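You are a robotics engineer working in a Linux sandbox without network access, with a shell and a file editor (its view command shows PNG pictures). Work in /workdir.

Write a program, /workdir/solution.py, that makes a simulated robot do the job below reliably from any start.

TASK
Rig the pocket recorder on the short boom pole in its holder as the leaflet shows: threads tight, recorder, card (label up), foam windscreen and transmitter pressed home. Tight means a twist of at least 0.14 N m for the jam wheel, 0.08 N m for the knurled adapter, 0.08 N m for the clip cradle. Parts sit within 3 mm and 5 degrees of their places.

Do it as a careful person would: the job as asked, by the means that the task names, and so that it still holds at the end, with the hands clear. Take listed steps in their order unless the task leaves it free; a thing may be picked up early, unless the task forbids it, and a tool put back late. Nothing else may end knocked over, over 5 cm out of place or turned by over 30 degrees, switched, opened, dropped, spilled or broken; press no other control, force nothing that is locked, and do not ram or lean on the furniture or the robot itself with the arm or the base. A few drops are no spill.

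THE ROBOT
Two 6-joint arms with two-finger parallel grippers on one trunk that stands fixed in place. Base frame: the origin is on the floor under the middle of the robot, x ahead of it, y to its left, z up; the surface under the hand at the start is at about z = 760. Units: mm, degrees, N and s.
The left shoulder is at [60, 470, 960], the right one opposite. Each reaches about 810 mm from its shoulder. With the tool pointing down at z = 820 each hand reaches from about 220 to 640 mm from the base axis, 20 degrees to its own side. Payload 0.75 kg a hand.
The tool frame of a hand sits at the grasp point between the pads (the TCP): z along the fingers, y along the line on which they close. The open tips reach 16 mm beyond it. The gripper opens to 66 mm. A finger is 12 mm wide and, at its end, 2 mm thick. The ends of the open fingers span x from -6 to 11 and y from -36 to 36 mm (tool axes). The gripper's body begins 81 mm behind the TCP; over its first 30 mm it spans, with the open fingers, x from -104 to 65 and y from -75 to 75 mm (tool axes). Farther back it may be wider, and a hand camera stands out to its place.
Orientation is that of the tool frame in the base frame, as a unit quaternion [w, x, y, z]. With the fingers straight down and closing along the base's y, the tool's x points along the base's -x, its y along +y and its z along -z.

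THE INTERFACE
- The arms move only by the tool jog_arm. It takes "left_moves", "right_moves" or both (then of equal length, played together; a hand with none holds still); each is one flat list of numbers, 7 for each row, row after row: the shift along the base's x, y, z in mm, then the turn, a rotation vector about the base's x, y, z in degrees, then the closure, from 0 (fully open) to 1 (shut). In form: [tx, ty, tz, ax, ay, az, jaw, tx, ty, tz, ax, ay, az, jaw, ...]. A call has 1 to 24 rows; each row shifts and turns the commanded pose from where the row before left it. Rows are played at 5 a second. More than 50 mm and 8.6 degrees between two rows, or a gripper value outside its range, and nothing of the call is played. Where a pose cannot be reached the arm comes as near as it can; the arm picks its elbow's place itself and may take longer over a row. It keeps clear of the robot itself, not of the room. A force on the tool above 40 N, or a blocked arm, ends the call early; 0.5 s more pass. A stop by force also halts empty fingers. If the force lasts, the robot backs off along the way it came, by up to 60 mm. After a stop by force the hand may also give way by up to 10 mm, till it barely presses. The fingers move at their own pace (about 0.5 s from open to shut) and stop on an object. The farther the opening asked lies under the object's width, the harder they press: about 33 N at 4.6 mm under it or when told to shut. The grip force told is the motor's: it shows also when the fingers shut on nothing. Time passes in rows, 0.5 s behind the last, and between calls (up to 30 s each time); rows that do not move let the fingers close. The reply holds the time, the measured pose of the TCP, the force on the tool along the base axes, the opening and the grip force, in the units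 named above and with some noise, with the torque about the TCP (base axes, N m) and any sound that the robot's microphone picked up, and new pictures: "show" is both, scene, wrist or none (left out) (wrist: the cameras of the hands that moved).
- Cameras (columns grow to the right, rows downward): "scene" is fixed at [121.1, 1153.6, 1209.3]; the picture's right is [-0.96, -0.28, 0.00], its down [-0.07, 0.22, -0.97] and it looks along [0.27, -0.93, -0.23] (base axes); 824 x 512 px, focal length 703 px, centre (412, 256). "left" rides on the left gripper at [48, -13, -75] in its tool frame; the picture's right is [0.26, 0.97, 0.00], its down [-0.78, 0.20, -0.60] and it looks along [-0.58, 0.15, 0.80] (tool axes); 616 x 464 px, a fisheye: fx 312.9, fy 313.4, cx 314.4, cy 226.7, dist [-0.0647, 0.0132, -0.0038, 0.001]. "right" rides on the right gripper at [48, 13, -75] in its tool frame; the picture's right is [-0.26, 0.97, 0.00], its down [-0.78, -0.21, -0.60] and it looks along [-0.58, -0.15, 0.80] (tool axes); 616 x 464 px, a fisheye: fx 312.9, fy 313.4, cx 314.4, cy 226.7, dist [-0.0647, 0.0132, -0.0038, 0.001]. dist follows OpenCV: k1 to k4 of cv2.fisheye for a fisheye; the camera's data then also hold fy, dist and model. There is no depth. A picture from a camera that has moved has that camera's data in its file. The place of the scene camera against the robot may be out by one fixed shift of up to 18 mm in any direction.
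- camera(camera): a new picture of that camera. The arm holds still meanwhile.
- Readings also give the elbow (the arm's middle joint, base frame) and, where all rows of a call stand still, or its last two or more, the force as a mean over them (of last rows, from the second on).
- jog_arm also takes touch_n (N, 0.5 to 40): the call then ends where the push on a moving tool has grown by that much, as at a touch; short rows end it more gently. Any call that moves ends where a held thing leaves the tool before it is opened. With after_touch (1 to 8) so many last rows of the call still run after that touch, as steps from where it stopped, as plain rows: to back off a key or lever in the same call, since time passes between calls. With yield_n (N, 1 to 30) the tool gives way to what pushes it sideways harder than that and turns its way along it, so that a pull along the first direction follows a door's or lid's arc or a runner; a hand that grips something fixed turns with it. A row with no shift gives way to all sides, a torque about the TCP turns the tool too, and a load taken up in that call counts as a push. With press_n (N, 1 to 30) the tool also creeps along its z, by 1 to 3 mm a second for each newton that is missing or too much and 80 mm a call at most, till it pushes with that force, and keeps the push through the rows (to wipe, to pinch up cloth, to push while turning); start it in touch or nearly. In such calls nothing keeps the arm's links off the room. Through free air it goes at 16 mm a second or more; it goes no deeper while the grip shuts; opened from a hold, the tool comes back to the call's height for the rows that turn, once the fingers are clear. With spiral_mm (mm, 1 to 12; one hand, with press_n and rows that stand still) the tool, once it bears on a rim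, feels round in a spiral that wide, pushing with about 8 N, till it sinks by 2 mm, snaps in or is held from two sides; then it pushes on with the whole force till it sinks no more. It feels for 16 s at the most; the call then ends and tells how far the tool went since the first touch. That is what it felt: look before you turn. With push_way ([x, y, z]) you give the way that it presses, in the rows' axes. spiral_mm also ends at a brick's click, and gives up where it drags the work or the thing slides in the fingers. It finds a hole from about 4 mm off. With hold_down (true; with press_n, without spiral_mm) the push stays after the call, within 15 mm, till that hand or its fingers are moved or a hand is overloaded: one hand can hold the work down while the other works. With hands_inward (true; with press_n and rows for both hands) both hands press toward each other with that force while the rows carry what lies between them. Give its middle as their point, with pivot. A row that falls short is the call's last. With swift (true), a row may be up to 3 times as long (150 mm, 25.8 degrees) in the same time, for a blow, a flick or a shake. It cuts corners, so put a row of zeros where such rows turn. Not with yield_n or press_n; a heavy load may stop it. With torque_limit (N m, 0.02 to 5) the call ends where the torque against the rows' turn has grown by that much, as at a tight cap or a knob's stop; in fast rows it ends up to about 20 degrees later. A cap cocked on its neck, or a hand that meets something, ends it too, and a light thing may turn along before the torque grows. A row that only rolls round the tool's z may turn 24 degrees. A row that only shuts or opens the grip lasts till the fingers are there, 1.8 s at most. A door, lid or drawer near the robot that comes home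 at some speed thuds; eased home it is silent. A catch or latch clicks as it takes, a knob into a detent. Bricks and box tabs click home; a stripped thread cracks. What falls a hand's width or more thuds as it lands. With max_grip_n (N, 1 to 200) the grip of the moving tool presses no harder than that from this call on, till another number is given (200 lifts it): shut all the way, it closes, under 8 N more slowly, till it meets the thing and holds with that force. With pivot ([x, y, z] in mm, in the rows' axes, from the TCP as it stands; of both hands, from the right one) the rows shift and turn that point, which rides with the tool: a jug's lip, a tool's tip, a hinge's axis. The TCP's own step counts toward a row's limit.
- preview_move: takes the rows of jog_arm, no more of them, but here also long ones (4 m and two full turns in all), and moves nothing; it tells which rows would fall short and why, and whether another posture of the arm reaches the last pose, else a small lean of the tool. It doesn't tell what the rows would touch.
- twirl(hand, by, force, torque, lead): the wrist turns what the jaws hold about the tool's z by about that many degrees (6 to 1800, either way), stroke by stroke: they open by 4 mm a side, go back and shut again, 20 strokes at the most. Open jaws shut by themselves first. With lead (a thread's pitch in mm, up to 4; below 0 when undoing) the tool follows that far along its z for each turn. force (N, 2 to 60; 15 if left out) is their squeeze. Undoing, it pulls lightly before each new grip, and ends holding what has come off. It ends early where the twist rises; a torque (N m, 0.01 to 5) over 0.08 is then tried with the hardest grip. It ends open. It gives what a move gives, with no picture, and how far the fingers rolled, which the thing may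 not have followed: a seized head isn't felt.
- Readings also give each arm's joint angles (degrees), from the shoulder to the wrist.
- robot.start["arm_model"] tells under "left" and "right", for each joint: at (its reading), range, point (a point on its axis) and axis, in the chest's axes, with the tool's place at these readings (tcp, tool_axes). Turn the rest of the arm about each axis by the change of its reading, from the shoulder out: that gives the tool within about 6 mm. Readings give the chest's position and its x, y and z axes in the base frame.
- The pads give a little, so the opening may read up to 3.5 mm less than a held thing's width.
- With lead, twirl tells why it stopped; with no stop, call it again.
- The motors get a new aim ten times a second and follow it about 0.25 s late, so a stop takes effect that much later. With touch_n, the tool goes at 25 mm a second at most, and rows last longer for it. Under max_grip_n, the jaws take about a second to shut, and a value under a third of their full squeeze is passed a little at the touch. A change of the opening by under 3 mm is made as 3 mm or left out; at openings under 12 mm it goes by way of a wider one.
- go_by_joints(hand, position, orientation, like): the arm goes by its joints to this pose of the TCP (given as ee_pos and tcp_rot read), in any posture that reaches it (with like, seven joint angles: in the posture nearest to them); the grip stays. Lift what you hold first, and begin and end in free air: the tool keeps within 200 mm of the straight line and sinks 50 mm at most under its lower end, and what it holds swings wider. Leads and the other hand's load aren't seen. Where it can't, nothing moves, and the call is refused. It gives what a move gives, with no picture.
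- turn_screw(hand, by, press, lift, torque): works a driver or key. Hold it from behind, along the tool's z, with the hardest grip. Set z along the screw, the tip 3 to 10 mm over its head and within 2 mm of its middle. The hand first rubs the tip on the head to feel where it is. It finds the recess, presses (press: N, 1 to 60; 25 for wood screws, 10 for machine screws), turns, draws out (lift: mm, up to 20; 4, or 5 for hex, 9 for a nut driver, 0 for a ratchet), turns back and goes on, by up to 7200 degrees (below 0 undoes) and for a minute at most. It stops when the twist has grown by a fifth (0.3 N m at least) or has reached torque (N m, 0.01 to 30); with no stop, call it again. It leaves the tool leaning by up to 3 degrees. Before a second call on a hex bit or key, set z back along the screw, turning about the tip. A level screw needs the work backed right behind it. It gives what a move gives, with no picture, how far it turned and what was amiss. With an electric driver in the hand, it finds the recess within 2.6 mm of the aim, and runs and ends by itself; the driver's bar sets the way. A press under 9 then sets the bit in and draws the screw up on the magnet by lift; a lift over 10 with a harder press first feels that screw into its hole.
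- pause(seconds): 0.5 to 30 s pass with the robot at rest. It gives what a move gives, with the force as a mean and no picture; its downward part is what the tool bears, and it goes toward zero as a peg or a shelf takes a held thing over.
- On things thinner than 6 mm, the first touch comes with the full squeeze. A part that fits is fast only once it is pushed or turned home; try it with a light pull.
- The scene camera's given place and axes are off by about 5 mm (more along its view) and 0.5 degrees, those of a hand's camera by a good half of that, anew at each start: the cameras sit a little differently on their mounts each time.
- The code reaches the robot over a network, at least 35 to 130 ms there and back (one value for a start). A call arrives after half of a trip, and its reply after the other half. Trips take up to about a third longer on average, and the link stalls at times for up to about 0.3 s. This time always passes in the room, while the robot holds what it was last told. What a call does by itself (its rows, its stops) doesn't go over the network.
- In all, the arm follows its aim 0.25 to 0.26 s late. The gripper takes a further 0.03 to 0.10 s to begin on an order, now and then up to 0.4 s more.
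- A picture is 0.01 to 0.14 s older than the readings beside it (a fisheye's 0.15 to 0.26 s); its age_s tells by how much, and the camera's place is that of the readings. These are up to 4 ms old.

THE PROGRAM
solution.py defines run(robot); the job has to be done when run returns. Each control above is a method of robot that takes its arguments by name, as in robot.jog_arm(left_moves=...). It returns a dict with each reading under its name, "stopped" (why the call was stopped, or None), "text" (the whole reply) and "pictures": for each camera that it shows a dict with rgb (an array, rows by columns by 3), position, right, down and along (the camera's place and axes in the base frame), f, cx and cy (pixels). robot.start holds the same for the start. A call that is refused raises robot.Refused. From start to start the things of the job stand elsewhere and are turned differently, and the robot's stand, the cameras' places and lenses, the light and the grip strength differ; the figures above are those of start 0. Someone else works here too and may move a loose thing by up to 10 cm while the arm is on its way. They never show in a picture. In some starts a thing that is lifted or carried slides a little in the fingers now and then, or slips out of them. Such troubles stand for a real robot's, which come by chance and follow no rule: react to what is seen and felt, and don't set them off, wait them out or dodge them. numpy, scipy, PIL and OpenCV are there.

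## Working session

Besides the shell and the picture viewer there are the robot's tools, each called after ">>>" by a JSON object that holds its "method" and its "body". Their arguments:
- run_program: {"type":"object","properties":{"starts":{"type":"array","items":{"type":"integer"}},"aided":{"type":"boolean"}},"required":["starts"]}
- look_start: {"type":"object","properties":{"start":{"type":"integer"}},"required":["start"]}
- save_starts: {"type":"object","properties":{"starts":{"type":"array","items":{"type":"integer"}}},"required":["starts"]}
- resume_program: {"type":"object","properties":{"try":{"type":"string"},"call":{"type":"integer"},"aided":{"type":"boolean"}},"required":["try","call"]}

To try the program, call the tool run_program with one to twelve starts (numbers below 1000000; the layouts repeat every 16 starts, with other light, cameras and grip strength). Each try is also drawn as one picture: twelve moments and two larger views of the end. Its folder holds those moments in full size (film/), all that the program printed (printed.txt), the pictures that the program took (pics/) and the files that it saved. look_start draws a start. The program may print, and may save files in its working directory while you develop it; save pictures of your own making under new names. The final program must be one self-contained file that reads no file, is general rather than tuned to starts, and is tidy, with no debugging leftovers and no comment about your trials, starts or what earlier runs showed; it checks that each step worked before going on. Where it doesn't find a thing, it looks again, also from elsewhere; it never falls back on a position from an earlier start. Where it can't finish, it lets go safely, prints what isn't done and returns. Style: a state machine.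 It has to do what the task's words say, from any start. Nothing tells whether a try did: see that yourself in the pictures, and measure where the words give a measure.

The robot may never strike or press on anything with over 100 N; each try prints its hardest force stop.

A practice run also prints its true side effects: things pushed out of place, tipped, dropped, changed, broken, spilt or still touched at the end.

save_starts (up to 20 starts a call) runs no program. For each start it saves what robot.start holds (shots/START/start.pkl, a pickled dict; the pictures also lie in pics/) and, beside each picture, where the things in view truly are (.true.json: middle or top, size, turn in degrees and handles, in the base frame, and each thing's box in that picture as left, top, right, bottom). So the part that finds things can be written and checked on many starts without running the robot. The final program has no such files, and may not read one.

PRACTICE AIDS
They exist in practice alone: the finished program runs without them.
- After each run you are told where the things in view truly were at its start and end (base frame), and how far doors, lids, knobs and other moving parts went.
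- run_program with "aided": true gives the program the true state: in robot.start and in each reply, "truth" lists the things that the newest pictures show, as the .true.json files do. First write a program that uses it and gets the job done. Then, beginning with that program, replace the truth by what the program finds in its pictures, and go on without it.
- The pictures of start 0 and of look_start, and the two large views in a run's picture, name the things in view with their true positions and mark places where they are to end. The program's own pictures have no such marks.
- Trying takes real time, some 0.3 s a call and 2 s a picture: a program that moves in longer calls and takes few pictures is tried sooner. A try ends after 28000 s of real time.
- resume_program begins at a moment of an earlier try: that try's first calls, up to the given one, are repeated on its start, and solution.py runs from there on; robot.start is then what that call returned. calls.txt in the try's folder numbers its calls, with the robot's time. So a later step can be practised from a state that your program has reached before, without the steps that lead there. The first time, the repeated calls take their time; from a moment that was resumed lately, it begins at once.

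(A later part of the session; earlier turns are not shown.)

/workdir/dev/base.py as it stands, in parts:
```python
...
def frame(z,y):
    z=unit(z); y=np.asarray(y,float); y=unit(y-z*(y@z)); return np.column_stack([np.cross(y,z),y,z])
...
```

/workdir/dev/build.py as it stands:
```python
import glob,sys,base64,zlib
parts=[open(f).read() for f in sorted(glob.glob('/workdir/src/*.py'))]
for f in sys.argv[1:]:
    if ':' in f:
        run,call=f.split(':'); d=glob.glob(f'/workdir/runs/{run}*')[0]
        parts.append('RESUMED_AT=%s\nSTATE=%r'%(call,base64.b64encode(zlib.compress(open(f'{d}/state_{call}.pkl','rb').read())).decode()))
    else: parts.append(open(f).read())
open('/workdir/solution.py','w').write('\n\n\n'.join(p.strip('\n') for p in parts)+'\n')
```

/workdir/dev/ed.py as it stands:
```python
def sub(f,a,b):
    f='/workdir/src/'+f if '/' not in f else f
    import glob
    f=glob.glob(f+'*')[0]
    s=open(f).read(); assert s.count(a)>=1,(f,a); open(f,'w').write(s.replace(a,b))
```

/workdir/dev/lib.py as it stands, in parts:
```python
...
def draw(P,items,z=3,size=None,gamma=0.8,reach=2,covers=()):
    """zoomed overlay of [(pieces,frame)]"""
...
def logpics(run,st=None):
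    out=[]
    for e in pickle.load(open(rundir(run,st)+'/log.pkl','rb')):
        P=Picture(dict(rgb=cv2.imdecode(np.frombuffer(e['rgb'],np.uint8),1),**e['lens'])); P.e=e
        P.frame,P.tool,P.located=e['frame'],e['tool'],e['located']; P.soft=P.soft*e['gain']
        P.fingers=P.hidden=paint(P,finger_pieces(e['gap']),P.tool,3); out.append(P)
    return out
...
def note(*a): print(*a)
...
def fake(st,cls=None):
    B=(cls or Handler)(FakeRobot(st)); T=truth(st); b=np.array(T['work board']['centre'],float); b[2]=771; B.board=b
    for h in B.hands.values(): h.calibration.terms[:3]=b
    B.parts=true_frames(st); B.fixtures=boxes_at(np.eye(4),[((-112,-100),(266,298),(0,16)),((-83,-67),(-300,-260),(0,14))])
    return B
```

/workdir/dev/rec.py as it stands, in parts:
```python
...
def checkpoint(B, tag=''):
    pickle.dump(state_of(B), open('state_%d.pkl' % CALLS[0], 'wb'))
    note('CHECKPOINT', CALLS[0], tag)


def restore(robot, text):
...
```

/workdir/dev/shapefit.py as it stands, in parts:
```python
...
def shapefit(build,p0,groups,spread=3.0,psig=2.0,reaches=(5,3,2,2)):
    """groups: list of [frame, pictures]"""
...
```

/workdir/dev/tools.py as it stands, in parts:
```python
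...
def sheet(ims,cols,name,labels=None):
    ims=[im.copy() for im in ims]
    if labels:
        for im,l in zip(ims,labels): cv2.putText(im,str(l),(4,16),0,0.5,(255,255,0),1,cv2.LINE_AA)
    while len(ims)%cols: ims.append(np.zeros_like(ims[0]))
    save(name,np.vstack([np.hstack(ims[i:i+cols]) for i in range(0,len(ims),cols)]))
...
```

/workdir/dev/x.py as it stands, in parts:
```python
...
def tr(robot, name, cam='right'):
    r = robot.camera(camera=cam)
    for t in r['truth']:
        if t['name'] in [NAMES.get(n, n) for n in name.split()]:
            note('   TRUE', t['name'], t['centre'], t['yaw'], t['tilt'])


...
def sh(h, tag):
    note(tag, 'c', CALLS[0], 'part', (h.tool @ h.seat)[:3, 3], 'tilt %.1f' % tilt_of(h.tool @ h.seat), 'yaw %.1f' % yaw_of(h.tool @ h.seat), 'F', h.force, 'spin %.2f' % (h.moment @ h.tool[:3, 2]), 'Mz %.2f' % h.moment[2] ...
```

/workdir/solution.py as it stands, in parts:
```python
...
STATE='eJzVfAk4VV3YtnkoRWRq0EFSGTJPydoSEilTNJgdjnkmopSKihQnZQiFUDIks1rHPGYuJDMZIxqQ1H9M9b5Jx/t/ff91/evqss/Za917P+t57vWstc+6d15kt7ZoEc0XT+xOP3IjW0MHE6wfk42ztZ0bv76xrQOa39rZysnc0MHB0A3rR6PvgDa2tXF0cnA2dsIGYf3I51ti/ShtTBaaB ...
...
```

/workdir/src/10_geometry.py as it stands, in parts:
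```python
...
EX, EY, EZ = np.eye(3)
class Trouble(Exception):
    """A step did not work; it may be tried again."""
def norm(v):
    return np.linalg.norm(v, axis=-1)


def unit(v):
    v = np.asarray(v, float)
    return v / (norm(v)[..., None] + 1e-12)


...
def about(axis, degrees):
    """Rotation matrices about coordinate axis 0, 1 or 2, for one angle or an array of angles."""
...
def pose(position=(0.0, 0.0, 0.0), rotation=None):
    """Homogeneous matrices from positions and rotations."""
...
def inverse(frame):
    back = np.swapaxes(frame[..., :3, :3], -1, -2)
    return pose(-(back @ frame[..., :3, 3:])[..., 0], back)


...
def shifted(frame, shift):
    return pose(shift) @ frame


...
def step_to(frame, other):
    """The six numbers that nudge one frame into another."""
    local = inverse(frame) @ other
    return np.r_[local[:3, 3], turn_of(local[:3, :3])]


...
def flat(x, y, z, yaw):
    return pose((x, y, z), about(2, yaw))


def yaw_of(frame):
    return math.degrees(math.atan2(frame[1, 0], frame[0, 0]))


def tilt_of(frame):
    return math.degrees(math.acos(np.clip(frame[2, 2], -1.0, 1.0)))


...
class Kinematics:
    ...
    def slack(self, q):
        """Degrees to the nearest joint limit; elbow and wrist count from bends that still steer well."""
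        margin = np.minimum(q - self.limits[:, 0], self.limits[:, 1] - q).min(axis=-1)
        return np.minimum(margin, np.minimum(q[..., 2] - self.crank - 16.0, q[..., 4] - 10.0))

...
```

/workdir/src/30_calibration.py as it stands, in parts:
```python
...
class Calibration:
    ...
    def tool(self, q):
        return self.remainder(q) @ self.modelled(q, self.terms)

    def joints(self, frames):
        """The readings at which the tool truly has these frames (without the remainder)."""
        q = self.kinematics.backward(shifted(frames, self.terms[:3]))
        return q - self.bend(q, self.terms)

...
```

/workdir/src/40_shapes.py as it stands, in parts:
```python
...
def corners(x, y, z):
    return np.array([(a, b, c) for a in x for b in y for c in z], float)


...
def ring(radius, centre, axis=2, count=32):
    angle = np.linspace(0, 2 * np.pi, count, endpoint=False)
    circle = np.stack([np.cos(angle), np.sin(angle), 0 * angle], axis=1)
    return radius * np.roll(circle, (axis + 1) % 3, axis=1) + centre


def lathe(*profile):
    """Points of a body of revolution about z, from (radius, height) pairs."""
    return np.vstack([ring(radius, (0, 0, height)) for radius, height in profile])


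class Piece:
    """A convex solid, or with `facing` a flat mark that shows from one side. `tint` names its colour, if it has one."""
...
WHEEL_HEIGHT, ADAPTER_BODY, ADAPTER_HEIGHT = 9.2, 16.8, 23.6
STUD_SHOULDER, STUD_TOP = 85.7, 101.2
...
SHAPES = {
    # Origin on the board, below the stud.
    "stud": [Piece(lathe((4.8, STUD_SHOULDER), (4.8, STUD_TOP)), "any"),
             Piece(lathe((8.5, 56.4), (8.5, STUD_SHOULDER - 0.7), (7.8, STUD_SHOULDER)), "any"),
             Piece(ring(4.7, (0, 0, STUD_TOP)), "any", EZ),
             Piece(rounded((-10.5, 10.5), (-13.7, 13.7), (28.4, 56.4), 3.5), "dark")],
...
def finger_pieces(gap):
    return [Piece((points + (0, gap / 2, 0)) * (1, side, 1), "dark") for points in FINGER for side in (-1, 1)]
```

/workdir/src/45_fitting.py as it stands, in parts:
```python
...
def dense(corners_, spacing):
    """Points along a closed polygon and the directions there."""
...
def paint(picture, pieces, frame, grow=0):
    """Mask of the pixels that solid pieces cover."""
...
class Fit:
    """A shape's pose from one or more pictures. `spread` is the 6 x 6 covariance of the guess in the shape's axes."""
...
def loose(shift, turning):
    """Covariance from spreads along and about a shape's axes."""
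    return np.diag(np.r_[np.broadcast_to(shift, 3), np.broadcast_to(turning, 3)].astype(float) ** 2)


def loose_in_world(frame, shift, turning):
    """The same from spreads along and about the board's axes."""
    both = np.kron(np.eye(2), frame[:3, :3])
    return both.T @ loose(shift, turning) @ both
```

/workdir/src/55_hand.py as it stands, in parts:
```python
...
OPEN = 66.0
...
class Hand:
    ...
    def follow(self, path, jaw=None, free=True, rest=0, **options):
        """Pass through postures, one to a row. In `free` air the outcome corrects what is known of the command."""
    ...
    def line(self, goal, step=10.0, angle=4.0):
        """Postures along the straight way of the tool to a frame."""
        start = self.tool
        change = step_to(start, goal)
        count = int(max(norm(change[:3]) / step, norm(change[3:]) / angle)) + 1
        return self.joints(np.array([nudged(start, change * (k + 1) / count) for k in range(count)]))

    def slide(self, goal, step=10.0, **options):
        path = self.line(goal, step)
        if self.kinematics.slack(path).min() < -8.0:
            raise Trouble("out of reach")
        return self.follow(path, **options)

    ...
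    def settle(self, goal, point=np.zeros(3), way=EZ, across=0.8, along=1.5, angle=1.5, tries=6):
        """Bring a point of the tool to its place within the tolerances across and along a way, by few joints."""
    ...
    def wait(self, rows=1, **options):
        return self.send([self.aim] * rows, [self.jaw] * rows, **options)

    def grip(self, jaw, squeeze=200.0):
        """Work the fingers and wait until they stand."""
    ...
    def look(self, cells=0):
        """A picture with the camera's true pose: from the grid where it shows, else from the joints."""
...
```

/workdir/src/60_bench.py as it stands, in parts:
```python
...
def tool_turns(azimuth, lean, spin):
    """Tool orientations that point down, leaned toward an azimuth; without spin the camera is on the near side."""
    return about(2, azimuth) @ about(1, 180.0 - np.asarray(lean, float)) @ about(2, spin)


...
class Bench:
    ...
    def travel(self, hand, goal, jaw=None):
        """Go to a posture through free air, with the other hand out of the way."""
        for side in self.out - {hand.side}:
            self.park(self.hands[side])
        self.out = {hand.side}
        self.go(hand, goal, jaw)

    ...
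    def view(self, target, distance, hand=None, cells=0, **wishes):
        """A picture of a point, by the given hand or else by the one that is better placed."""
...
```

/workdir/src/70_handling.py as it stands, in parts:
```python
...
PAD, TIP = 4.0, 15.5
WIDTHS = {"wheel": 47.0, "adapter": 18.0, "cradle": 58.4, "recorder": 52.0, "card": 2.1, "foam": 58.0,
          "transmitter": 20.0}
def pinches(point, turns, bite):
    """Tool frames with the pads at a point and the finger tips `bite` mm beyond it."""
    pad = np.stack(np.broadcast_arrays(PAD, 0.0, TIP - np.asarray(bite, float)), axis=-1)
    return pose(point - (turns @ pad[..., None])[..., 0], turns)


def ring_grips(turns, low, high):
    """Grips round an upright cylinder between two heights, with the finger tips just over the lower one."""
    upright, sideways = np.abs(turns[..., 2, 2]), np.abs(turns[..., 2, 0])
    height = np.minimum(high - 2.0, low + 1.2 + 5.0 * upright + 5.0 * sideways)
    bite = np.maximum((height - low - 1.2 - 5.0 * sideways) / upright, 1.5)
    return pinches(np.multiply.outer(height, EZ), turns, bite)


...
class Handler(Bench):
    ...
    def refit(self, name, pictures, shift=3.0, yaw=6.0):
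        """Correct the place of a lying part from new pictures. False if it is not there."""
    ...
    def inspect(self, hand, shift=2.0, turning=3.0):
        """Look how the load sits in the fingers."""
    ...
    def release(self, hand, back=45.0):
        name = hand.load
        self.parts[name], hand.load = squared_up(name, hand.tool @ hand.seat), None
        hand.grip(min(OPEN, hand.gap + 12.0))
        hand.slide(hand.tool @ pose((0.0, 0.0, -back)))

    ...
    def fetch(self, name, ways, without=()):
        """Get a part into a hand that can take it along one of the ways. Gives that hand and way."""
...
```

```bash
cd /workdir/dev; cat ../runs/013*/notes.txt | cut -c1-250
```

```text
tight c 230 part [75.   1.  86.1] tilt 0.1 yaw 86.3 F [-4.4 -5.   0. ] spin -0.54 Mz 0.54 gap 46.2
plan adapter right grip [ 0.  -0.7 -0.7] [ 0.  -0.7  0.7] direct None
look 0 call 235 right True [ 0.1  0.5  0.2 -0.1 -0.2 -0. ]
refit adapter [ 2.6 -0.1 -0.1 -0.7 -2.2 -0. ] 0.78 1.0
take adapter [-1.3  0.3  0.6 -0.1  0.3  0.2] [ 1.9  0.7 -1.8]
look 1 call 243 right True [-0.3  0.1  0.4 -0.  -0.   0. ]
inspect adapter [ 0.1  1.4  1.8  1.2 -1.1 -0.2] 0.65 0.64 [0.2 0.1 0.7 0.7 0.5 2.9] 16.8
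look 2 call 246 right True [ 0.3  0.1 -0.2 -0.2 -0.1 -0. ]
inspect adapter [-1.2 -2.9 -3.9 -5.2  3.8  0.4] 0.4 0.66 [0.6 0.3 0.9 1.  1.6 2.9] 16.8
over True c 247 part [ 75.3   0.8 104.9] tilt 0.3 yaw 90.1 F [ 3.6  5.3 -2. ] spin -0.03 Mz 0.00 gap 16.8
look 3 call 249 right True [-0.4  0.2 -0.2  0.   0.  -0. ]
inspect adapter [ 0.2  0.   0.3 -0.7 -0.8  0. ] 0.57 0.66 [0.5 0.2 0.7 0.8 1.5 2.9] 16.8
seen c 249 part [ 74.9   1.2 105.1] tilt 0.8 yaw 90.1 F [ 3.6  6.4 -3. ] spin 0.03 Mz -0.05 gap 16.8
   TRUE knurled adapter [437.0, -149.0, 889.0] 170.0 8
CHECKPOINT 250 adapter over
z102.0 c 251 part [ 75.    0.4 101.6] tilt 0.2 yaw 89.8 F [-5.  -4.5  0. ] spin 0.02 Mz 0.01 gap 16.8
z100.5 c 252 part [ 75.4  -0.6 100.2] tilt 0.1 yaw 89.9 F [0.9 0.2 2.5] spin 0.00 Mz 0.02 gap 16.8
z99.0 c 253 part [75.7 -0.1 98.3] tilt 0.1 yaw 90.0 F [ 0.7 -1.7  1. ] spin -0.06 Mz -0.04 gap 17.1
z97.5 c 254 part [75.8 -0.1 98.3] tilt 0.1 yaw 90.0 F [-1.4 -1.2  4.7] spin -0.11 Mz -0.04 gap 16.8
z96.0 c 255 part [75.8 -0.1 98.3] tilt 0.1 yaw 90.0 F [-2.4 -1.8  5.6] spin -0.14 Mz -0.01 gap 16.8
z94.5 c 256 part [75.9  0.  98.2] tilt 0.4 yaw 90.1 F [-1.2  1.3  8.2] spin -0.09 Mz -0.08 gap 16.8
look 4 call 258 right True [-0.   0.1  0.1 -0.1 -0.1  0. ]
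inspect adapter [ 2.9 -0.  -0.7 -2.5 -6.9 -0.2] 0.74 0.8 [0.2 0.1 0.5 0.5 0.6 2.7] 16.8
seen c 258 part [76.2  2.8 97.7] tilt 7.6 yaw 90.1 F [-0.8  1.6  8.1] spin -0.08 Mz -0.07 gap 16.8
   TRUE knurled adapter [438.0, -150.0, 883.0] 169.0 0
turn20 c 260 part [75.8  1.8 97.3] tilt 1.1 yaw 69.9 F [-0.5 -4.5 -0.3] spin 0.05 Mz 0.18 gap 16.8
turn40 c 261 part [76.3  1.2 97.2] tilt 1.1 yaw 49.5 F [-4.6 -7.6  1.3] spin 0.16 Mz 0.10 gap 16.8
turn60 c 262 part [76.3  0.6 97.2] tilt 0.7 yaw 29.3 F [ -7.7 -10.    0.1] spin 0.20 Mz 0.11 gap 16.8
turn80 c 263 part [76.2  0.1 96.9] tilt 0.8 yaw 9.4 F [ -9.8 -12.2  -0.1] spin 0.20 Mz 0.10 gap 16.8
look 5 call 265 right True [ 0.3 -0.  -0.  -0.1 -0.1 -0. ]
inspect adapter [-0.4  1.1  1.1  1.8 -1.8 -0.6] 0.74 0.8 [0.1 0.1 0.5 0.5 0.5 2.5] 16.8
seen c 265 part [76.1  0.8 98.1] tilt 3.3 yaw 8.8 F [ -9.6 -10.6  -0.7] spin 0.19 Mz 0.07 gap 16.8
   TRUE knurled adapter [438.0, -150.0, 882.0] 92.0 0
Traceback (most recent call last):
  File "solution.py", line 1615, in run
    experiment(Counted(robot))
    ~~~~~~~~~~^^^^^^^^^^^^^^^^
  File "solution.py", line 1748, in experiment
    B.release(h); B.refit('adapter',[h.look()]); note(B.parts['adapter'][:3,3]); tr(robot,'adapter')
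    ~~~~~~~~~^^^
  File "solution.py", line 1543, in release
    hand.slide(hand.tool @ pose((0.0, 0.0, -back)))
    ~~~~~~~~~~^^^^^^^^^^^^^^^^^^^^^^^^^^^^^^^^^^^^^
  File "solution.py", line 1118, in slide
    raise Trouble("out of reach")
<run_path>.Trouble: out of reach
```

```bash
cd /workdir/dev; python - <<'E'
from lib import *
S=logpics(13)
ims=[]
for i in range(0,6):
    P=S[i]; F=P.tool@P.e['seat'] if i else None
    if i==0: continue
    ims.append(draw(P,[(SHAPES['adapter'],F)],size=400))
    print(i,P.e['q'],P.e['seat'][:3,3],P.e['seat'][:3,2])
ims.append(cv2.resize(S[2].rgb[:,76:540],(400,400)))
sheet(ims,3,'/tmp/a.png',range(1,7))
E
```

```text
1 [  35.35   26.48  115.35   50.99   60.85 -135.8 ] [-2.81 -0.   15.75] [ 0.7  -0.   -0.72]
2 [ 55.59  19.86 106.82 -62.78  42.19 -82.59] [-2.56 -0.15 13.52] [ 0.71  0.02 -0.7 ]
3 [ 53.27  19.31 107.15 -55.41  37.8  -87.31] [-3.32  1.02 18.3 ] [ 0.65 -0.05 -0.76]
4 [ 53.14  20.2  107.24 -56.28  37.5  -86.49] [-3.14  0.8  18.02] [ 0.64 -0.04 -0.77]
5 [ 51.3   56.49  39.41 -28.29 110.81 -53.9 ] [-3.65 -2.07 18.71] [ 0.6   0.08 -0.8 ]
```

View /tmp/a.png

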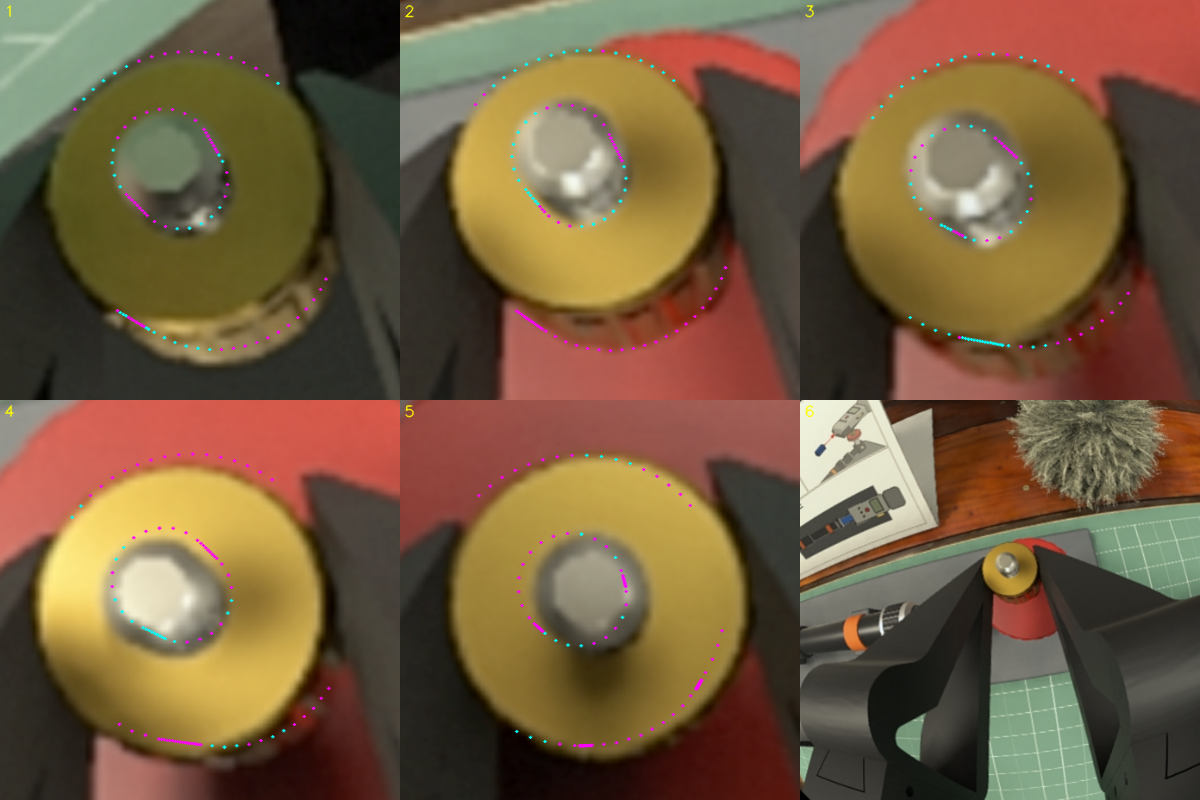

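```bash
cd /workdir/dev; cat shapefit.py; cat > t11.py <<'E'
from lib import *
S=logpics(13)
def shape(r=8.6,h=16.8,rs=3.0,top=23.6,rt=2.2):
    return [Piece(lathe((8.5, 0), (9.1, 0.6), (9.1, h - 0.6), (8.5, h)), "brass"),
                Piece(lathe((rs, h), (rs, top-0.8),(rt,top)), "steel"),
                Piece(ring(r,(0,0,h)),"brass",EZ),
                Piece(ring(4.8, (0, 0, 0)), "dark", -EZ)]
seat0=S[1].e['seat']
def inhand(P,pieces,seat):
    sp=np.kron(np.eye(2),seat[:3,:3]); spread=sp.T@loose((1.5,.5,1.5),(1,4,1))@sp
    return Fit([P],pieces,P.tool@seat,spread,(7,5,3,2,2))
ims=[]
for r in (8.4,8.7,9.0):
  pieces=shape(r)
  for i in range(1,6):
    P=S[i]; seat=seat0 if i<4 else inverse(P.tool)@pose((75.3,.2,99.6),(P.tool@seat0)[:3,:3]*0+about(2,yaw_of(P.tool@seat0)))
    f=inhand(P,pieces,seat); print(r,i,step_to(P.tool@seat,f.frame),round(f.quality,2),f.frame[:3,3],round(tilt_of(f.frame),1))
    if r==8.7: ims.append(draw(P,[(pieces,f.frame)],size=300))
sheet(ims,5,'/tmp/a.png')
E
python t11.py
```

```text
from lib import *
from scipy.optimize import least_squares
def poly(P,piece,frame):
    eye=apply(inverse(frame),P.frame[:3,3]); o=piece.outline(eye)
    if len(o)<3: return None
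    s=np.roll(o,-1,0)-o; k=4 if len(o)<16 else 2
    return P.pixels(apply(frame,(o[:,None]+s[:,None]*np.linspace(0,1,k,endpoint=False)[:,None]).reshape(-1,3)))
def sdist(pts,pl):
    a=pl; d=np.roll(pl,-1,0)-pl; r=pts[:,None]-a; t=np.clip((r*d).sum(2)/((d*d).sum(1)+1e-9),0,1); e=r-t[...,None]*d
    i=norm(e).argmin(1); e=e[np.arange(len(pts)),i]; return norm(e)*np.sign(e[:,0]*d[i,1]-e[:,1]*d[i,0])
def shapefit(build,p0,groups,spread=3.0,psig=2.0,reaches=(5,3,2,2)):
    """groups: list of [frame, pictures]"""
    names=list(p0); x=np.r_[[p0[n] for n in names],np.zeros(6*len(groups))]; x0=x.copy(); n=len(names)
    sp=np.concatenate([np.broadcast_to(g[2] if len(g)>2 else spread,6) for g in groups])
    fr=lambda x,k:nudged(groups[k][0],x[n+6*k:n+6*k+6])
    for reach in reaches:
        pcs=build(**dict(zip(names,x))); obs=[]
        for k,g in enumerate(groups):
            for P in g[1]:
                pk=pcs(P) if callable(pcs) else pcs
                E=Edges(P,pk,fr(x,k),reach)
                if E.count<5: continue
                pt=E.pixels+E.offset[:,None]*E.normals
                for o in np.unique(E.owners):
                    m=(E.owners==o)&(E.strength>0.2)
                    if m.any(): obs.append((k,P,o,pt[m],np.sqrt(E.strength[m])))
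        def res(x):
            pcs=build(**dict(zip(names,x))); out=[]
            for k,P,o,pt,w in obs:
                pl=poly(P,(pcs(P) if callable(pcs) else pcs)[o],fr(x,k)); out.append(w*sdist(pt,pl) if pl is not None else 0*w)
            return np.r_[np.concatenate(out),(x-x0)[:n]/psig*.3,(x-x0)[n:]/sp*.3]
        for it in range(3):
            r,J=jacobian(res,x,0.05); w=1/(1+(r/(0.3*reach))**2); w[-len(x):]=1
            x=x-np.linalg.solve((J*w[:,None]).T@J,(J*w[:,None]).T@r)
    print({k:round(float(v),2) for k,v in zip(names,x)},'med',np.median(np.abs(r)).round(2))
    return build(**dict(zip(names,x))),[fr(x,k) for k in range(len(groups))]
8.4 1 [ 0.06  1.44  2.24  2.19 -0.41 -0.02] 0.52 [-102.53    0.04   45.2 ] 91.2
8.4 2 [-0.42 -0.33  0.05 -3.05 -0.1  -0.01] 0.53 [ 75.95   2.65 116.87] 4.0
8.4 3 [-0.33 -1.35 -1.04 -5.55 -0.2  -0.04] 0.54 [ 74.86   1.74 105.87] 3.0
8.4 4 [-0.27 -0.05  1.2  -2.68 -0.51 -0.12] 0.57 [ 75.35  -0.07 100.8 ] 2.7
8.4 5 [ 0.58  0.58  0.27  1.55 -1.   -0.09] 0.58 [75.78  0.86 99.87] 1.8
8.7 1 [ 0.13  1.4   1.68  2.4  -0.32 -0.03] 0.56 [-102.86    0.49   45.15] 91.4
8.7 2 [-0.14 -0.65 -1.31 -2.55  0.13 -0.05] 0.58 [ 76.29   2.91 115.51] 3.6
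8.7 3 [-0.16 -1.39 -1.56 -4.95  0.1  -0.04] 0.59 [ 74.86   1.94 105.36] 2.5
8.7 4 [ 0.08 -0.21 -0.15 -2.11 -0.18 -0.21] 0.62 [75.51  0.28 99.45] 2.1
8.7 5 [ 0.41  0.6   0.52  0.73 -1.17 -0.14] 0.58 [ 75.61   0.86 100.12] 1.4
9.0 1 [ 0.16  1.37  1.45  2.04 -0.39  0.02] 0.59 [-103.      0.68   45.12] 91.0
9.0 2 [ 0.09 -0.8  -3.   -1.3   0.34  0.04] 0.59 [ 76.46   3.09 113.82] 2.7
9.0 3 [-0.12 -1.43 -2.79 -3.7   0.43 -0.01] 0.57 [ 74.81   2.02 104.13] 2.1
9.0 4 [ 0.4  -0.24 -1.27 -1.71  0.22 -0.14] 0.64 [75.54  0.6  98.33] 1.7
9.0 5 [ 0.56  0.58 -0.44  1.27 -1.22  0.09] 0.68 [75.76  0.86 99.16] 1.8
```

View /tmp/a.png

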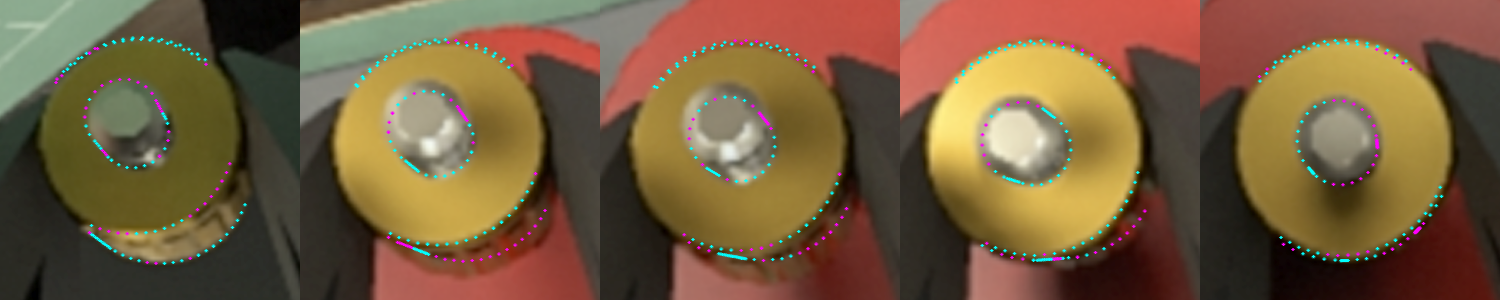

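```bash
cd /workdir/dev; python - <<'E'
from ed import sub
sub('45','''def dense(corners_, spacing):
    """Points along a closed polygon and the directions there."""
    sides = np.roll(corners_, -1, axis=0) - corners_
    ends = np.cumsum(norm(sides))
    places = (np.arange(max(8, int(ends[-1] / spacing))) + 0.5)
    places *= ends[-1] / len(places)
    index = np.searchsorted(ends, places)
    ways = unit(sides[index])
    return corners_[index] + sides[index] - ways * (ends[index] - places)[:, None], ways
''','''def dense(polygon, eye, spacing):
    """Points along a closed polygon, so many radians apart as seen from a point, and the directions there."""
    sides, sights = np.roll(polygon, -1, axis=0) - polygon, unit(polygon - eye)
    lengths = norm(np.roll(sights, -1, axis=0) - sights) + 1e-9
    ends = np.cumsum(lengths)
    places = np.arange(max(8, int(ends[-1] / spacing))) + 0.5
    places *= ends[-1] / len(places)
    index = np.searchsorted(ends, places)
    return polygon[index] + sides[index] * (1.0 - (ends[index] - places) / lengths[index])[:, None], unit(sides[index])
''')
sub('45','dense(outline, 3.0 * norm(piece.centre - eye) / picture.focal[0])','dense(outline, eye, 2.5 / picture.focal[0])')
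E
cat > t12.py <<'E'
from shapefit import *
import t5
S=logpics(13)
def shape(R=9.1,r=8.6,h=16.8,rs=3.0,top=23.6,rt=2.2):
    return [Piece(lathe((R-.6, 0), (R, 0.6), (R, h - 0.6), (R-.6, h)), "brass"),
                Piece(lathe((rs, h), (rs, top-0.8),(rt,top)), "steel"),
                Piece(ring(r,(0,0,h)),"brass",EZ),
                Piece(ring(4.8, (0, 0, 0)), "dark", -EZ)]
g,idx=t5.G['adapter']; A=[t5.S[i] for i in idx]; g=Fit(A,SHAPES['adapter'],g,loose(3,6)).frame
seat0=S[1].e['seat']
for P in S: P.hidden=paint(P,finger_pieces(P.e['gap']),P.tool,1)
groups=[[g,A],[pose((75.3,.2,99.6)),[S[4]],(.4,.4,.4,.5,.5,.1)],[pose((75.3,.2,99.3)),[S[5]],(.4,.4,.4,.5,.5,.1)],[S[1].tool@seat0,[S[1]]],[S[2].tool@seat0,[S[2]]],[S[3].tool@seat0,[S[3]]]]
pcs,fr=shapefit(shape,dict(R=9.1,r=8.7,h=16.8,rs=3.1,top=24,rt=2.2),groups,reaches=(7,5,3,2,2))
for P,f,G in zip([A[0],S[4],S[5],S[1],S[2],S[3]],fr,groups): print(step_to(G[0],f),round(tilt_of(f),1))
ims=[draw(P,[(pcs,f)],size=300) for P,f in zip([S[4],S[5],S[1],S[2],S[3]],fr[1:])]+[draw(P,[(pcs,fr[0])],size=300) for P in A[:5]]
sheet(ims,5,'/tmp/a.png')
E
python t12.py
```

```text
{'R': 9.08, 'r': 8.96, 'h': 16.68, 'rs': 3.03, 'top': 23.38, 'rt': -3.24} med 0.26
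[-0.02 -0.    0.03 -0.1   0.11  1.75] 90.9
[ 0.75  1.3  -1.65  3.02 -3.06 -0.  ] 4.3
[ 0.13  0.14 -0.94  0.02 -0.76  0.01] 0.8
[ 0.1   1.4   1.91  0.99 -1.61  0.84] 90.0
[ 1.51 -3.29 -4.45 -8.77 -4.35  0.16] 10.0
[ 1.69 -2.35 -4.07 -6.23 -4.72  5.07] 7.7
```

View /tmp/a.png

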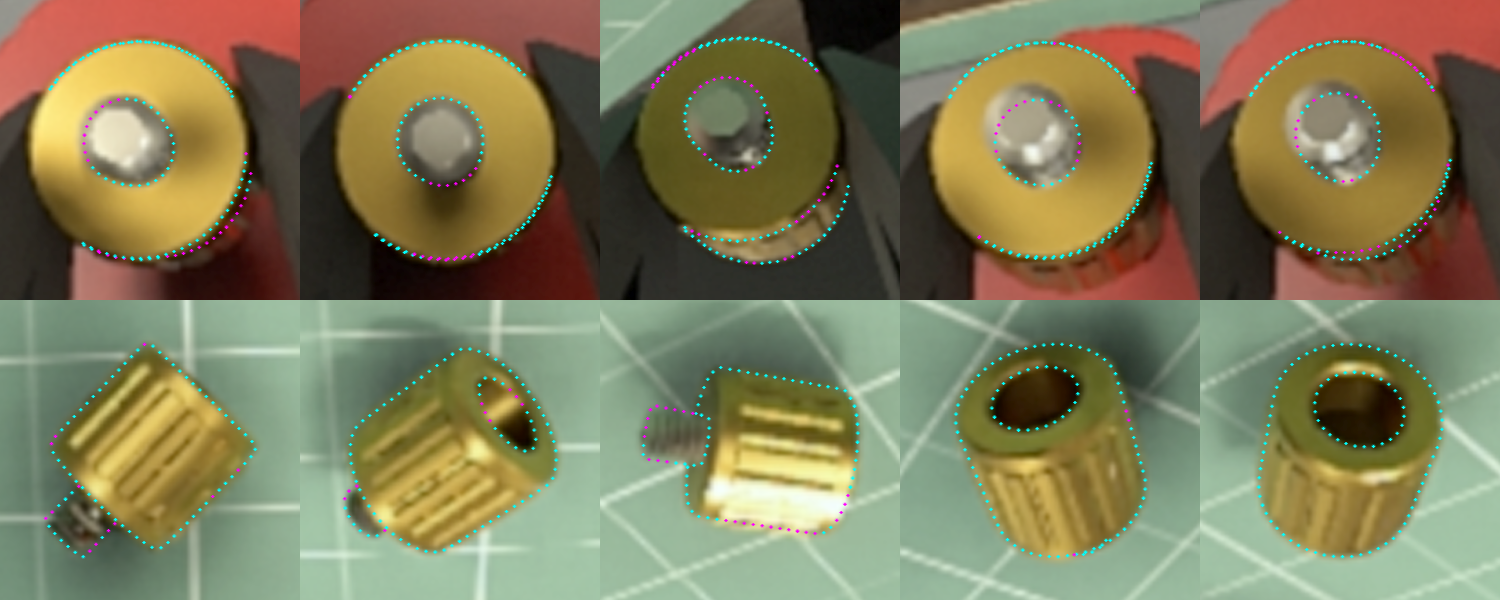

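```bash
cd /workdir/dev; python - <<'E'
from ed import sub
sub('40','''                Piece(ring(4.8, (0, 0, 0)), "dark", -EZ)],
''','''                Piece(ring(4.8, (0, 0, 0)), "dark", -EZ), Piece(ring(8.9, (0, 0, ADAPTER_BODY)), "brass", EZ)],
''')
sub('40','''FINGER = [''','''# Seen end on, the adapter's knurled side mirrors what lies below and gives no edge to trust.
HELD_SHAPES = dict(SHAPES, adapter=[Piece(SHAPES["adapter"][0].points, None)] + SHAPES["adapter"][1:])
FINGER = [''')
sub('70','''    def inspect(self, hand, shift=2.0, turning=3.0):
        """Look how the load sits in the fingers."""
        picture = hand.look()
        fit = Fit([picture], SHAPES[hand.load], picture.tool @ hand.seat, loose(shift, turning), (16, 10, 7, 5, 3, 2, 2))
''','''    def inspect(self, hand):
        """Look how the load sits in the fingers; a large change is believed only if it fits clearly better."""
        picture = hand.look()
        pieces, guess = HELD_SHAPES[hand.load], picture.tool @ hand.seat
        fit = Fit([picture], pieces, guess, loose_in_world(hand.seat, (1.0, 0.4, 1.0), (0.7, 2.0, 0.7)), (5, 3, 2, 2))
        wide = max((Fit([picture], pieces, picture.tool @ shifted(hand.seat, shift),
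                        loose_in_world(hand.seat, (3.0, 0.6, 3.0), (1.5, 6.0, 1.5)), (16, 10, 7, 5, 3, 2, 2))
                    for shift in 4.0 * np.array([0 * EX, EX, -EX, EZ, -EZ])), key=lambda fit: fit.quality)
        note('   tight/wide', round(fit.quality, 2), round(wide.quality, 2), step_to(fit.frame, wide.frame))
        if wide.quality > fit.quality + 0.07:
            fit = wide
''')
sub('70','''        hand.slide(hand.tool @ pose((0.0, 0.0, -back)))
''','''        self.withdraw(hand, back)

    def withdraw(self, hand, back=45.0):
        """Draw the open fingers back along themselves, or as near to that as the wrist allows."""
        tool = hand.tool
        paths = [hand.line(shifted(tool, length * unit(rise * EZ - tool[:3, 2])))
                 for length in (back, 0.6 * back) for rise in (0.0, 0.6, 2.0)]
        slacks = np.array([hand.kinematics.slack(path).min() for path in paths])
        hand.follow(paths[np.argmax(np.minimum(slacks, 0.0))])
''')
sub('55','''        for _ in range(4):
            before = self.gap
            self.wait(2, **options)
            if abs(self.gap - jaw) < 1.0 or abs(self.gap - before) < 0.4:
                break
''','''        for _ in range(4):
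            before = self.gap
            self.wait(2, **options)
            pressing = jaw < self.gap and self.pinch > 0.7 * min(squeeze, 22.0)
            if pressing or abs(self.gap - jaw) < 1.5 or abs(self.gap - before) < 0.4:
                break
''')
sub('55','''        self.force = np''','''        self.pinch = reply[self.side + "_finger_force"]
        self.force = np''')
E
cat > ../src/80_rigging.py <<'E'
class Rigger(Handler):
    def sweep(self, name, height):
        """The hand and the tool frames of the best clockwise stroke round a part on the stud."""
        azimuths = -7.5 * np.arange(48 + 20)
        boxes, best = self.boxes(name, "stud"), (-np.inf, None, None)
        centre = self.parts["stud"] @ pose(height * EZ)
        for hand in self.hands.values():
            for lean, spin, _ in corners(np.arange(0, 56, 5), (0, 180), (0,)):
                turns = tool_turns(azimuths, lean, spin)
                tools = centre @ (pinches(4.6 * EZ, turns, 6.5) if name == "wheel" else ring_grips(turns, 1.5, ADAPTER_BODY))
                ease = self.ease(hand, np.stack([tools[:-1], tools[1:]], axis=1), WIDTHS[name] + 13.0, boxes)
                q = hand.calibration.joints(tools)
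                ease[np.abs(np.diff(q, axis=0)).max(axis=1) > 20.0] = -np.inf
                for count in (20, 16, 12, 8, 6):
                    worst = np.lib.stride_tricks.sliding_window_view(ease, count).min(axis=1)
                    for first in np.argsort(-worst)[:6]:
                        score = worst[first] + 0.1 * count - lean / 30.0
                        entry = np.array([tools[first] @ pose((0.0, 0.0, -40.0)), tools[first]])
                        if score > best[0] and np.isfinite(self.ease(hand, entry[None], OPEN, boxes)[0]):
                            best = (score, hand, tools[first:first + count + 1])
        if best[1] is None:
            raise Trouble("no hand can turn the " + name)
        return best[1:]
E
cat > t13.py <<'E'
from lib import *
for st in (0,1,2,4,7,8,10):
    B=fake(st,Rigger); line=f'{st} '
    for n,z in (('wheel',STUD_SHOULDER),('adapter',STUD_SHOULDER+WHEEL_HEIGHT)):
        t=time.time(); h,T=B.sweep(n,z); B.parts[n]=B.parts['stud']@pose(z*EZ); q=h.calibration.joints(T)
        line+=f'| {n} {h.side} lean {180-tilt_of(T[0]):.0f} {7.5*(len(T)-1)} slack {h.kinematics.slack(q).min():.0f} {time.time()-t:.1f}s'
    print(line)
E
python t13.py
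cat > e10.py <<'E'
def experiment(robot):
    B=restore(robot,STATE); B.__class__=Rigger; h=B.hands['right']; h.pinch=28; s=B.parts['stud']; c=s[:3,3]
    B.inspect(h)
    R=about(2,yaw_of(h.tool@h.seat))
    at=lambda z,d=0: pose(c+(0,0,z),about(2,d)@R)@inverse(h.seat)
    ok=h.settle(at(104),h.seat[:3,3],across=.6); sh(h,f'over {ok}'); tr(robot,'adapter')
    h.slide(at(96),2,free=False,rest=1); sh(h,'down')
    h.follow(h.joints(np.array([at(96,-a) for a in np.arange(6,61,6)])),free=False); sh(h,'turned'); tr(robot,'adapter')
    T=h.tool
    for up in (3,6,9,12):
        h.slide(shifted(T,(0,0,up)),3,free=False,rest=2); sh(h,f'pull{up}')
    tr(robot,'adapter pole')
    h.slide(T,3,free=False)
    B.release(h)
    h,T=B.sweep('adapter',STUD_SHOULDER+WHEEL_HEIGHT)
    B.travel(h,h.calibration.joints(T[0]@pose((0,0,-40))),34); B.refit('adapter',[h.look()]); note(B.parts['adapter'][:3,3])
    h.slide(T[0]); h.seat=inverse(T[0])@pose(c)
    for k in range(9):
        h.settle(T[0],np.array([PAD,0,10]),across=1,along=1.2)
        h.grip(0); ms=[]
        for i in range(1,len(T),4):
            h.follow(h.joints(T[i:i+4]),free=False); ms.append(h.moment@h.tool[:3,2])
        note(k,np.array2string(np.array(ms),precision=2),h.gap,h.force); tr(robot,'adapter')
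        h.grip(31); h.follow(h.joints(T[-2::-1]))
    B.withdraw(h); B.parts['adapter']=s@pose((STUD_SHOULDER+WHEEL_HEIGHT)*EZ)
    p=B.view(c+(0,0,105),120,h,elevation=20,without=('adapter','wheel','stud'))
    B.refit('adapter',[p]); note(B.parts['adapter'][:3,3])
    checkpoint(B,'adapter tight')
    zc=STUD_SHOULDER+WHEEL_HEIGHT+ADAPTER_BODY
    ways=np.array([[s@flat(0,0,zc+z,180+d) for z,d in ((25,0),(4,0),(4,-30),(4,-60))]])
    h,way=B.fetch('cradle',ways); tr(robot,'cradle')
    at=lambda z,d=0: s@flat(0,0,zc+z,180+d)@inverse(h.seat)
    B.travel(h,h.calibration.joints(at(25))); B.inspect(h)
    h.slide(at(12),4); ok=h.settle(at(10),h.seat[:3,3],across=.6); B.inspect(h); sh(h,f'over {ok}'); tr(robot,'cradle')
    checkpoint(B,'cradle over')
E
python build.py rec.py x.py 013:250 e10.py
```

```text
0 | wheel right lean 25 120.0 slack 19 0.1s| adapter right lean 25 120.0 slack 19 0.1s
1 | wheel right lean 0 150.0 slack 17 0.2s| adapter right lean 5 150.0 slack 18 0.2s
2 | wheel left lean 30 90.0 slack 17 0.1s| adapter left lean 30 90.0 slack 17 0.1s
4 | wheel right lean 0 150.0 slack 18 0.2s| adapter right lean 5 150.0 slack 19 0.2s
7 | wheel right lean 20 120.0 slack 18 0.1s| adapter right lean 20 120.0 slack 17 0.1s
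8 | wheel left lean 0 150.0 slack 17 0.2s| adapter left lean 5 150.0 slack 20 0.2s
10 | wheel right lean 0 150.0 slack 36 0.2s| adapter right lean 0 150.0 slack 36 0.2s
```

>>> {"method": "resume_program", "body": {"try": "013_start10", "call": 250, "aided": true}}

```text
start 10: the program ran to its end; ended at 675 s after 169 calls; force stops 0; side effects: bm cradle is still touched; picture: runs/014_start10/film.png
truly, at the start (base frame, mm): jam wheel middle [312.0, -226.0, 776.0], turned -165.0 degrees; knurled adapter middle [267.0, -158.0, 780.0], turned 52.0 degrees; clip cradle middle [338.0, 187.0, 791.0], turned 3.0 degrees; pocket recorder middle [373.0, -333.0, 786.0], turned -9.0 degrees; recorder card middle [288.0, -430.0, 789.0], turned -90.0 degrees; foam windscreen middle [438.0, -450.0, 792.0], turned -90.0 degrees; plug-in transmitter middle [275.0, -310.0, 779.0], turned -90.0 degrees; short boom pole middle [438.0, 8.0, 821.0], turned -180.0 degrees; work board middle [363.0, -150.0, 773.0], turned -90.0 degrees; fur windscreen middle [565.0, -225.0, 812.0], turned 11.0 degrees; leaflet middle [625.0, 139.0, 893.0], turned -89.0 degrees; level rocker middle [639.0, -258.0, 837.0], turned to -0.0 degrees (shut 0.0, open 8.0)
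truly, at the end (base frame, mm): jam wheel middle [438.0, -150.0, 861.0], turned -165.0 degrees; knurled adapter middle [438.0, -150.0, 878.0], turned 169.0 degrees; clip cradle middle [439.0, -147.0, 912.0], turned -180.0 degrees; pocket recorder middle [373.0, -333.0, 786.0], turned -9.0 degrees; recorder card middle [288.0, -430.0, 789.0], turned -90.0 degrees; foam windscreen middle [438.0, -450.0, 792.0], turned -90.0 degrees; plug-in transmitter middle [275.0, -310.0, 779.0], turned -90.0 degrees; work board middle [363.0, -150.0, 773.0], turned -90.0 degrees; short boom pole middle [438.0, 8.0, 821.0], turned 180.0 degrees; fur windscreen middle [565.0, -225.0, 812.0], turned 11.0 degrees; menu key middle [621.0, -249.0, 838.0], slid to -0.0 (shut 0.0, open 1.0); level rocker middle [639.0, -258.0, 837.0], turned to -0.0 degrees (shut 0.0, open 8.0); lock wheel middle [671.0, -206.0, 800.0], turned to 0.0 degrees (shut 0.0, open 180.0); audio recorder middle [654.0, -258.0, 801.0], turned 11.0 degrees; card flap middle [666.0, -269.0, 836.0], turned to 0.9 degrees (shut 0.0, open 140.0); record key middle [661.0, -281.0, 821.0], slid to -0.0 (shut 0.0, open 1.0)
truly, parts that move: level rocker turns from 0 (shut) to 8 (open) degrees: -0 at the start, -0 to -0 on the way, -0 at the end; lock wheel turns from 0 (shut) to 180 (open) degrees: 0 at the start, 0 to 0 on the way, 0 at the end; card flap turns from 0 (shut) to 140 (open) degrees: 0.9 at the start, 0.9 to 0.9 on the way, 0.9 at the end; record key slides from 0 (shut) to 1 (open) mm: -0 at the start, -0 to -0 on the way, -0 at the end; play key slides from 0 (shut) to 1 (open) mm: -0 at the start, -0 to -0 on the way, -0 at the end; stop key slides from 0 (shut) to 1 (open) mm: -0 at the start, -0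 to -0 on the way, -0 at the end; menu key slides from 0 (shut) to 1 (open) mm: -0 at the start, -0 to -0 on the way, -0 at the end
```

```bash
cd /workdir/dev; cat ../runs/014*/notes.txt | cut -c1-200 | grep -v ^look
```

```text
   tight/wide 0.61 0.69 [-0.2  1.8  2.1  5.9 -0.4  0.2]
inspect adapter [-0.1  1.8  1.7  5.6 -0.3  0.2] 0.69 0.7 [0.3 0.4 0.5 1.2 0.9 1.5] 16.8
over False c 258 part [ 75.6   0.1 105. ] tilt 3.1 yaw 91.3 F [ 1.5  1.4 -0.4] spin 0.00 Mz -0.06 gap 16.8
   TRUE knurled adapter [439.0, -150.0, 888.0] 169.0 5
down c 260 part [74.9 -0.3 99.9] tilt 0.2 yaw 90.6 F [-3.5 -1.9  7.8] spin -0.05 Mz 0.01 gap 17.1
turned c 261 part [74.1  0.5 99.9] tilt 0.3 yaw 30.6 F [-6.5 -9.9  4.2] spin -0.12 Mz 0.05 gap 17.1
   TRUE knurled adapter [438.0, -150.0, 882.0] 109.0 0
pull3 c 263 part [ 74.    0.5 100. ] tilt 0.4 yaw 30.6 F [-1.5 -2.7 -6.5] spin -0.05 Mz 0.10 gap 16.8
pull6 c 264 part [ 73.9   0.5 100.1] tilt 0.6 yaw 30.7 F [ 4.6  3.8 -8.7] spin 0.08 Mz -0.01 gap 16.8
pull9 c 265 part [ 73.8   0.5 100.2] tilt 0.9 yaw 30.8 F [  2.1   0.8 -12.4] spin -0.02 Mz 0.12 gap 16.8
pull12 c 266 part [ 73.6   0.6 100.3] tilt 1.2 yaw 31.1 F [  4.4  -0.6 -15. ] spin -0.10 Mz 0.19 gap 16.8
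   TRUE knurled adapter [438.0, -150.0, 882.0] 109.0 0
   TRUE short boom pole [438.0, 8.0, 821.0] 180.0 0
refit adapter [ 0.9 -0.9 -0.2  0.1  0.1  0.9] 0.72 0.9
[75.1  0.1 99.8]
0 [-0.09 -0.09 -0.02 -0.12 -0.12] 17.1 [-3.8 -3.7 -2.6]
   TRUE knurled adapter [438.0, -150.0, 882.0] -39.0 0
1 [-0.13 -0.08 -0.11 -0.11 -0.08] 16.1 [-4.2 -4.7 -2.3]
   TRUE knurled adapter [438.0, -150.0, 881.0] 168.0 0
2 [-0.08 -0.1  -0.09 -0.12 -0.08] 16.8 [-1.6 -0.2  0.7]
   TRUE knurled adapter [438.0, -150.0, 880.0] 20.0 0
3 [-0.12 -0.06 -0.07 -0.08 -0.09] 17.1 [-1.   0.6 -3.5]
   TRUE knurled adapter [438.0, -150.0, 880.0] -131.0 0
4 [-0.01 -0.07 -0.07 -0.06 -0.11] 16.4 [ 0.4  1.7 -1.8]
   TRUE knurled adapter [438.0, -150.0, 879.0] 78.0 0
5 [-0.1  -0.08 -0.09 -0.03 -0.08] 16.8 [ 1.7  2.2 -1.4]
   TRUE knurled adapter [438.0, -150.0, 878.0] -70.0 0
6 [-0.04 -0.06 -0.1  -0.23 -0.35] 16.4 [3.1 3.  0.4]
   TRUE knurled adapter [438.0, -150.0, 878.0] 169.0 0
7 [-0.28 -0.38 -0.21 -0.31 -0.3 ] 16.4 [1.9 2.3 0.3]
   TRUE knurled adapter [438.0, -150.0, 878.0] 169.0 0
8 [-0.3  -0.37 -0.21 -0.29 -0.35] 16.4 [ 3.3  2.6 -0.8]
   TRUE knurled adapter [438.0, -150.0, 878.0] 169.0 0
refit adapter [ 0.2  0.4  0.6  0.8 -0.6  0.6] 0.5 0.88
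[75.4  0.7 95.1]
CHECKPOINT 377 adapter tight
plan cradle left grip [ 0.  -0.3 -0.9] [ 0.  -0.9  0.3] relay (array([-79.8, 131.7,   3.5]), -99, 20)
refit cradle [-0.1  1.7 -1.4 -1.5  0.5  0.4] 0.76 1.0
take cradle [-0.2 -0.1 -0.2 -0.2 -0.1  0.1] [ 1.2 -1.3  0. ]
   tight/wide 0.7 0.71 [ 0.1 -0.   0.  -0.  -0.2  0.1]
inspect cradle [ 0.   0.2  0.4 -0.9 -0.3  0.5] 0.7 0.85 [0.1 0.1 0.1 0.2 0.3 0.1] 57.7
   tight/wide 0.57 0.64 [ 0.1 -1.5  1.3  1.6 -0.2  0.1]
inspect cradle [ 0.2 -1.6  1.3  2.   0.2 -0.6] 0.64 0.85 [0.1 0.1 0.1 0.2 0.4 0.1] 57.7
plan cradle right grip [ 0.  0. -1.] [-0.  1.  0.] direct None
refit cradle [ 0.7  0.1  0.6  0.6 -0.   0. ] 0.77 0.88
take cradle [-0.4  0.6  0.9  0.1 -0.1  0.1] [0.3 1.4 2.1]
   tight/wide 0.8 0.8 [ 0.   0.   0.   0.  -0.1  0. ]
inspect cradle [ 0.1  0.5  0.5  0.3 -0.1  0.2] 0.8 0.68 [0.1 0.1 0.1 0.3 0.3 0.1] 57.7
   TRUE clip cradle [274.0, -19.0, 825.0] -99.0 21
   tight/wide 0.63 0.73 [-0.1 -0.3 -1.  -1.9  0.6 -0.5]
inspect cradle [ 0.1 -0.6 -3.4 -2.8  0.1 -0.6] 0.73 0.7 [0.1 0.1 0.1 0.3 0.4 0.1] 57.7
   tight/wide 0.74 0.74 [ 0.   0.  -0.  -0.  -0.1  0. ]
inspect cradle [-0.   0.  -0.1 -0.2 -0.   0. ] 0.74 0.7 [0.1 0.1 0.1 0.3 0.3 0.1] 57.7
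over True c 418 part [ 76.    0.4 122. ] tilt 0.6 yaw 179.9 F [-1.1  0.  -1.8] spin 0.02 Mz -0.02 gap 57.7
   TRUE clip cradle [439.0, -147.0, 912.0] -180.0 1
CHECKPOINT 419 cradle over
```

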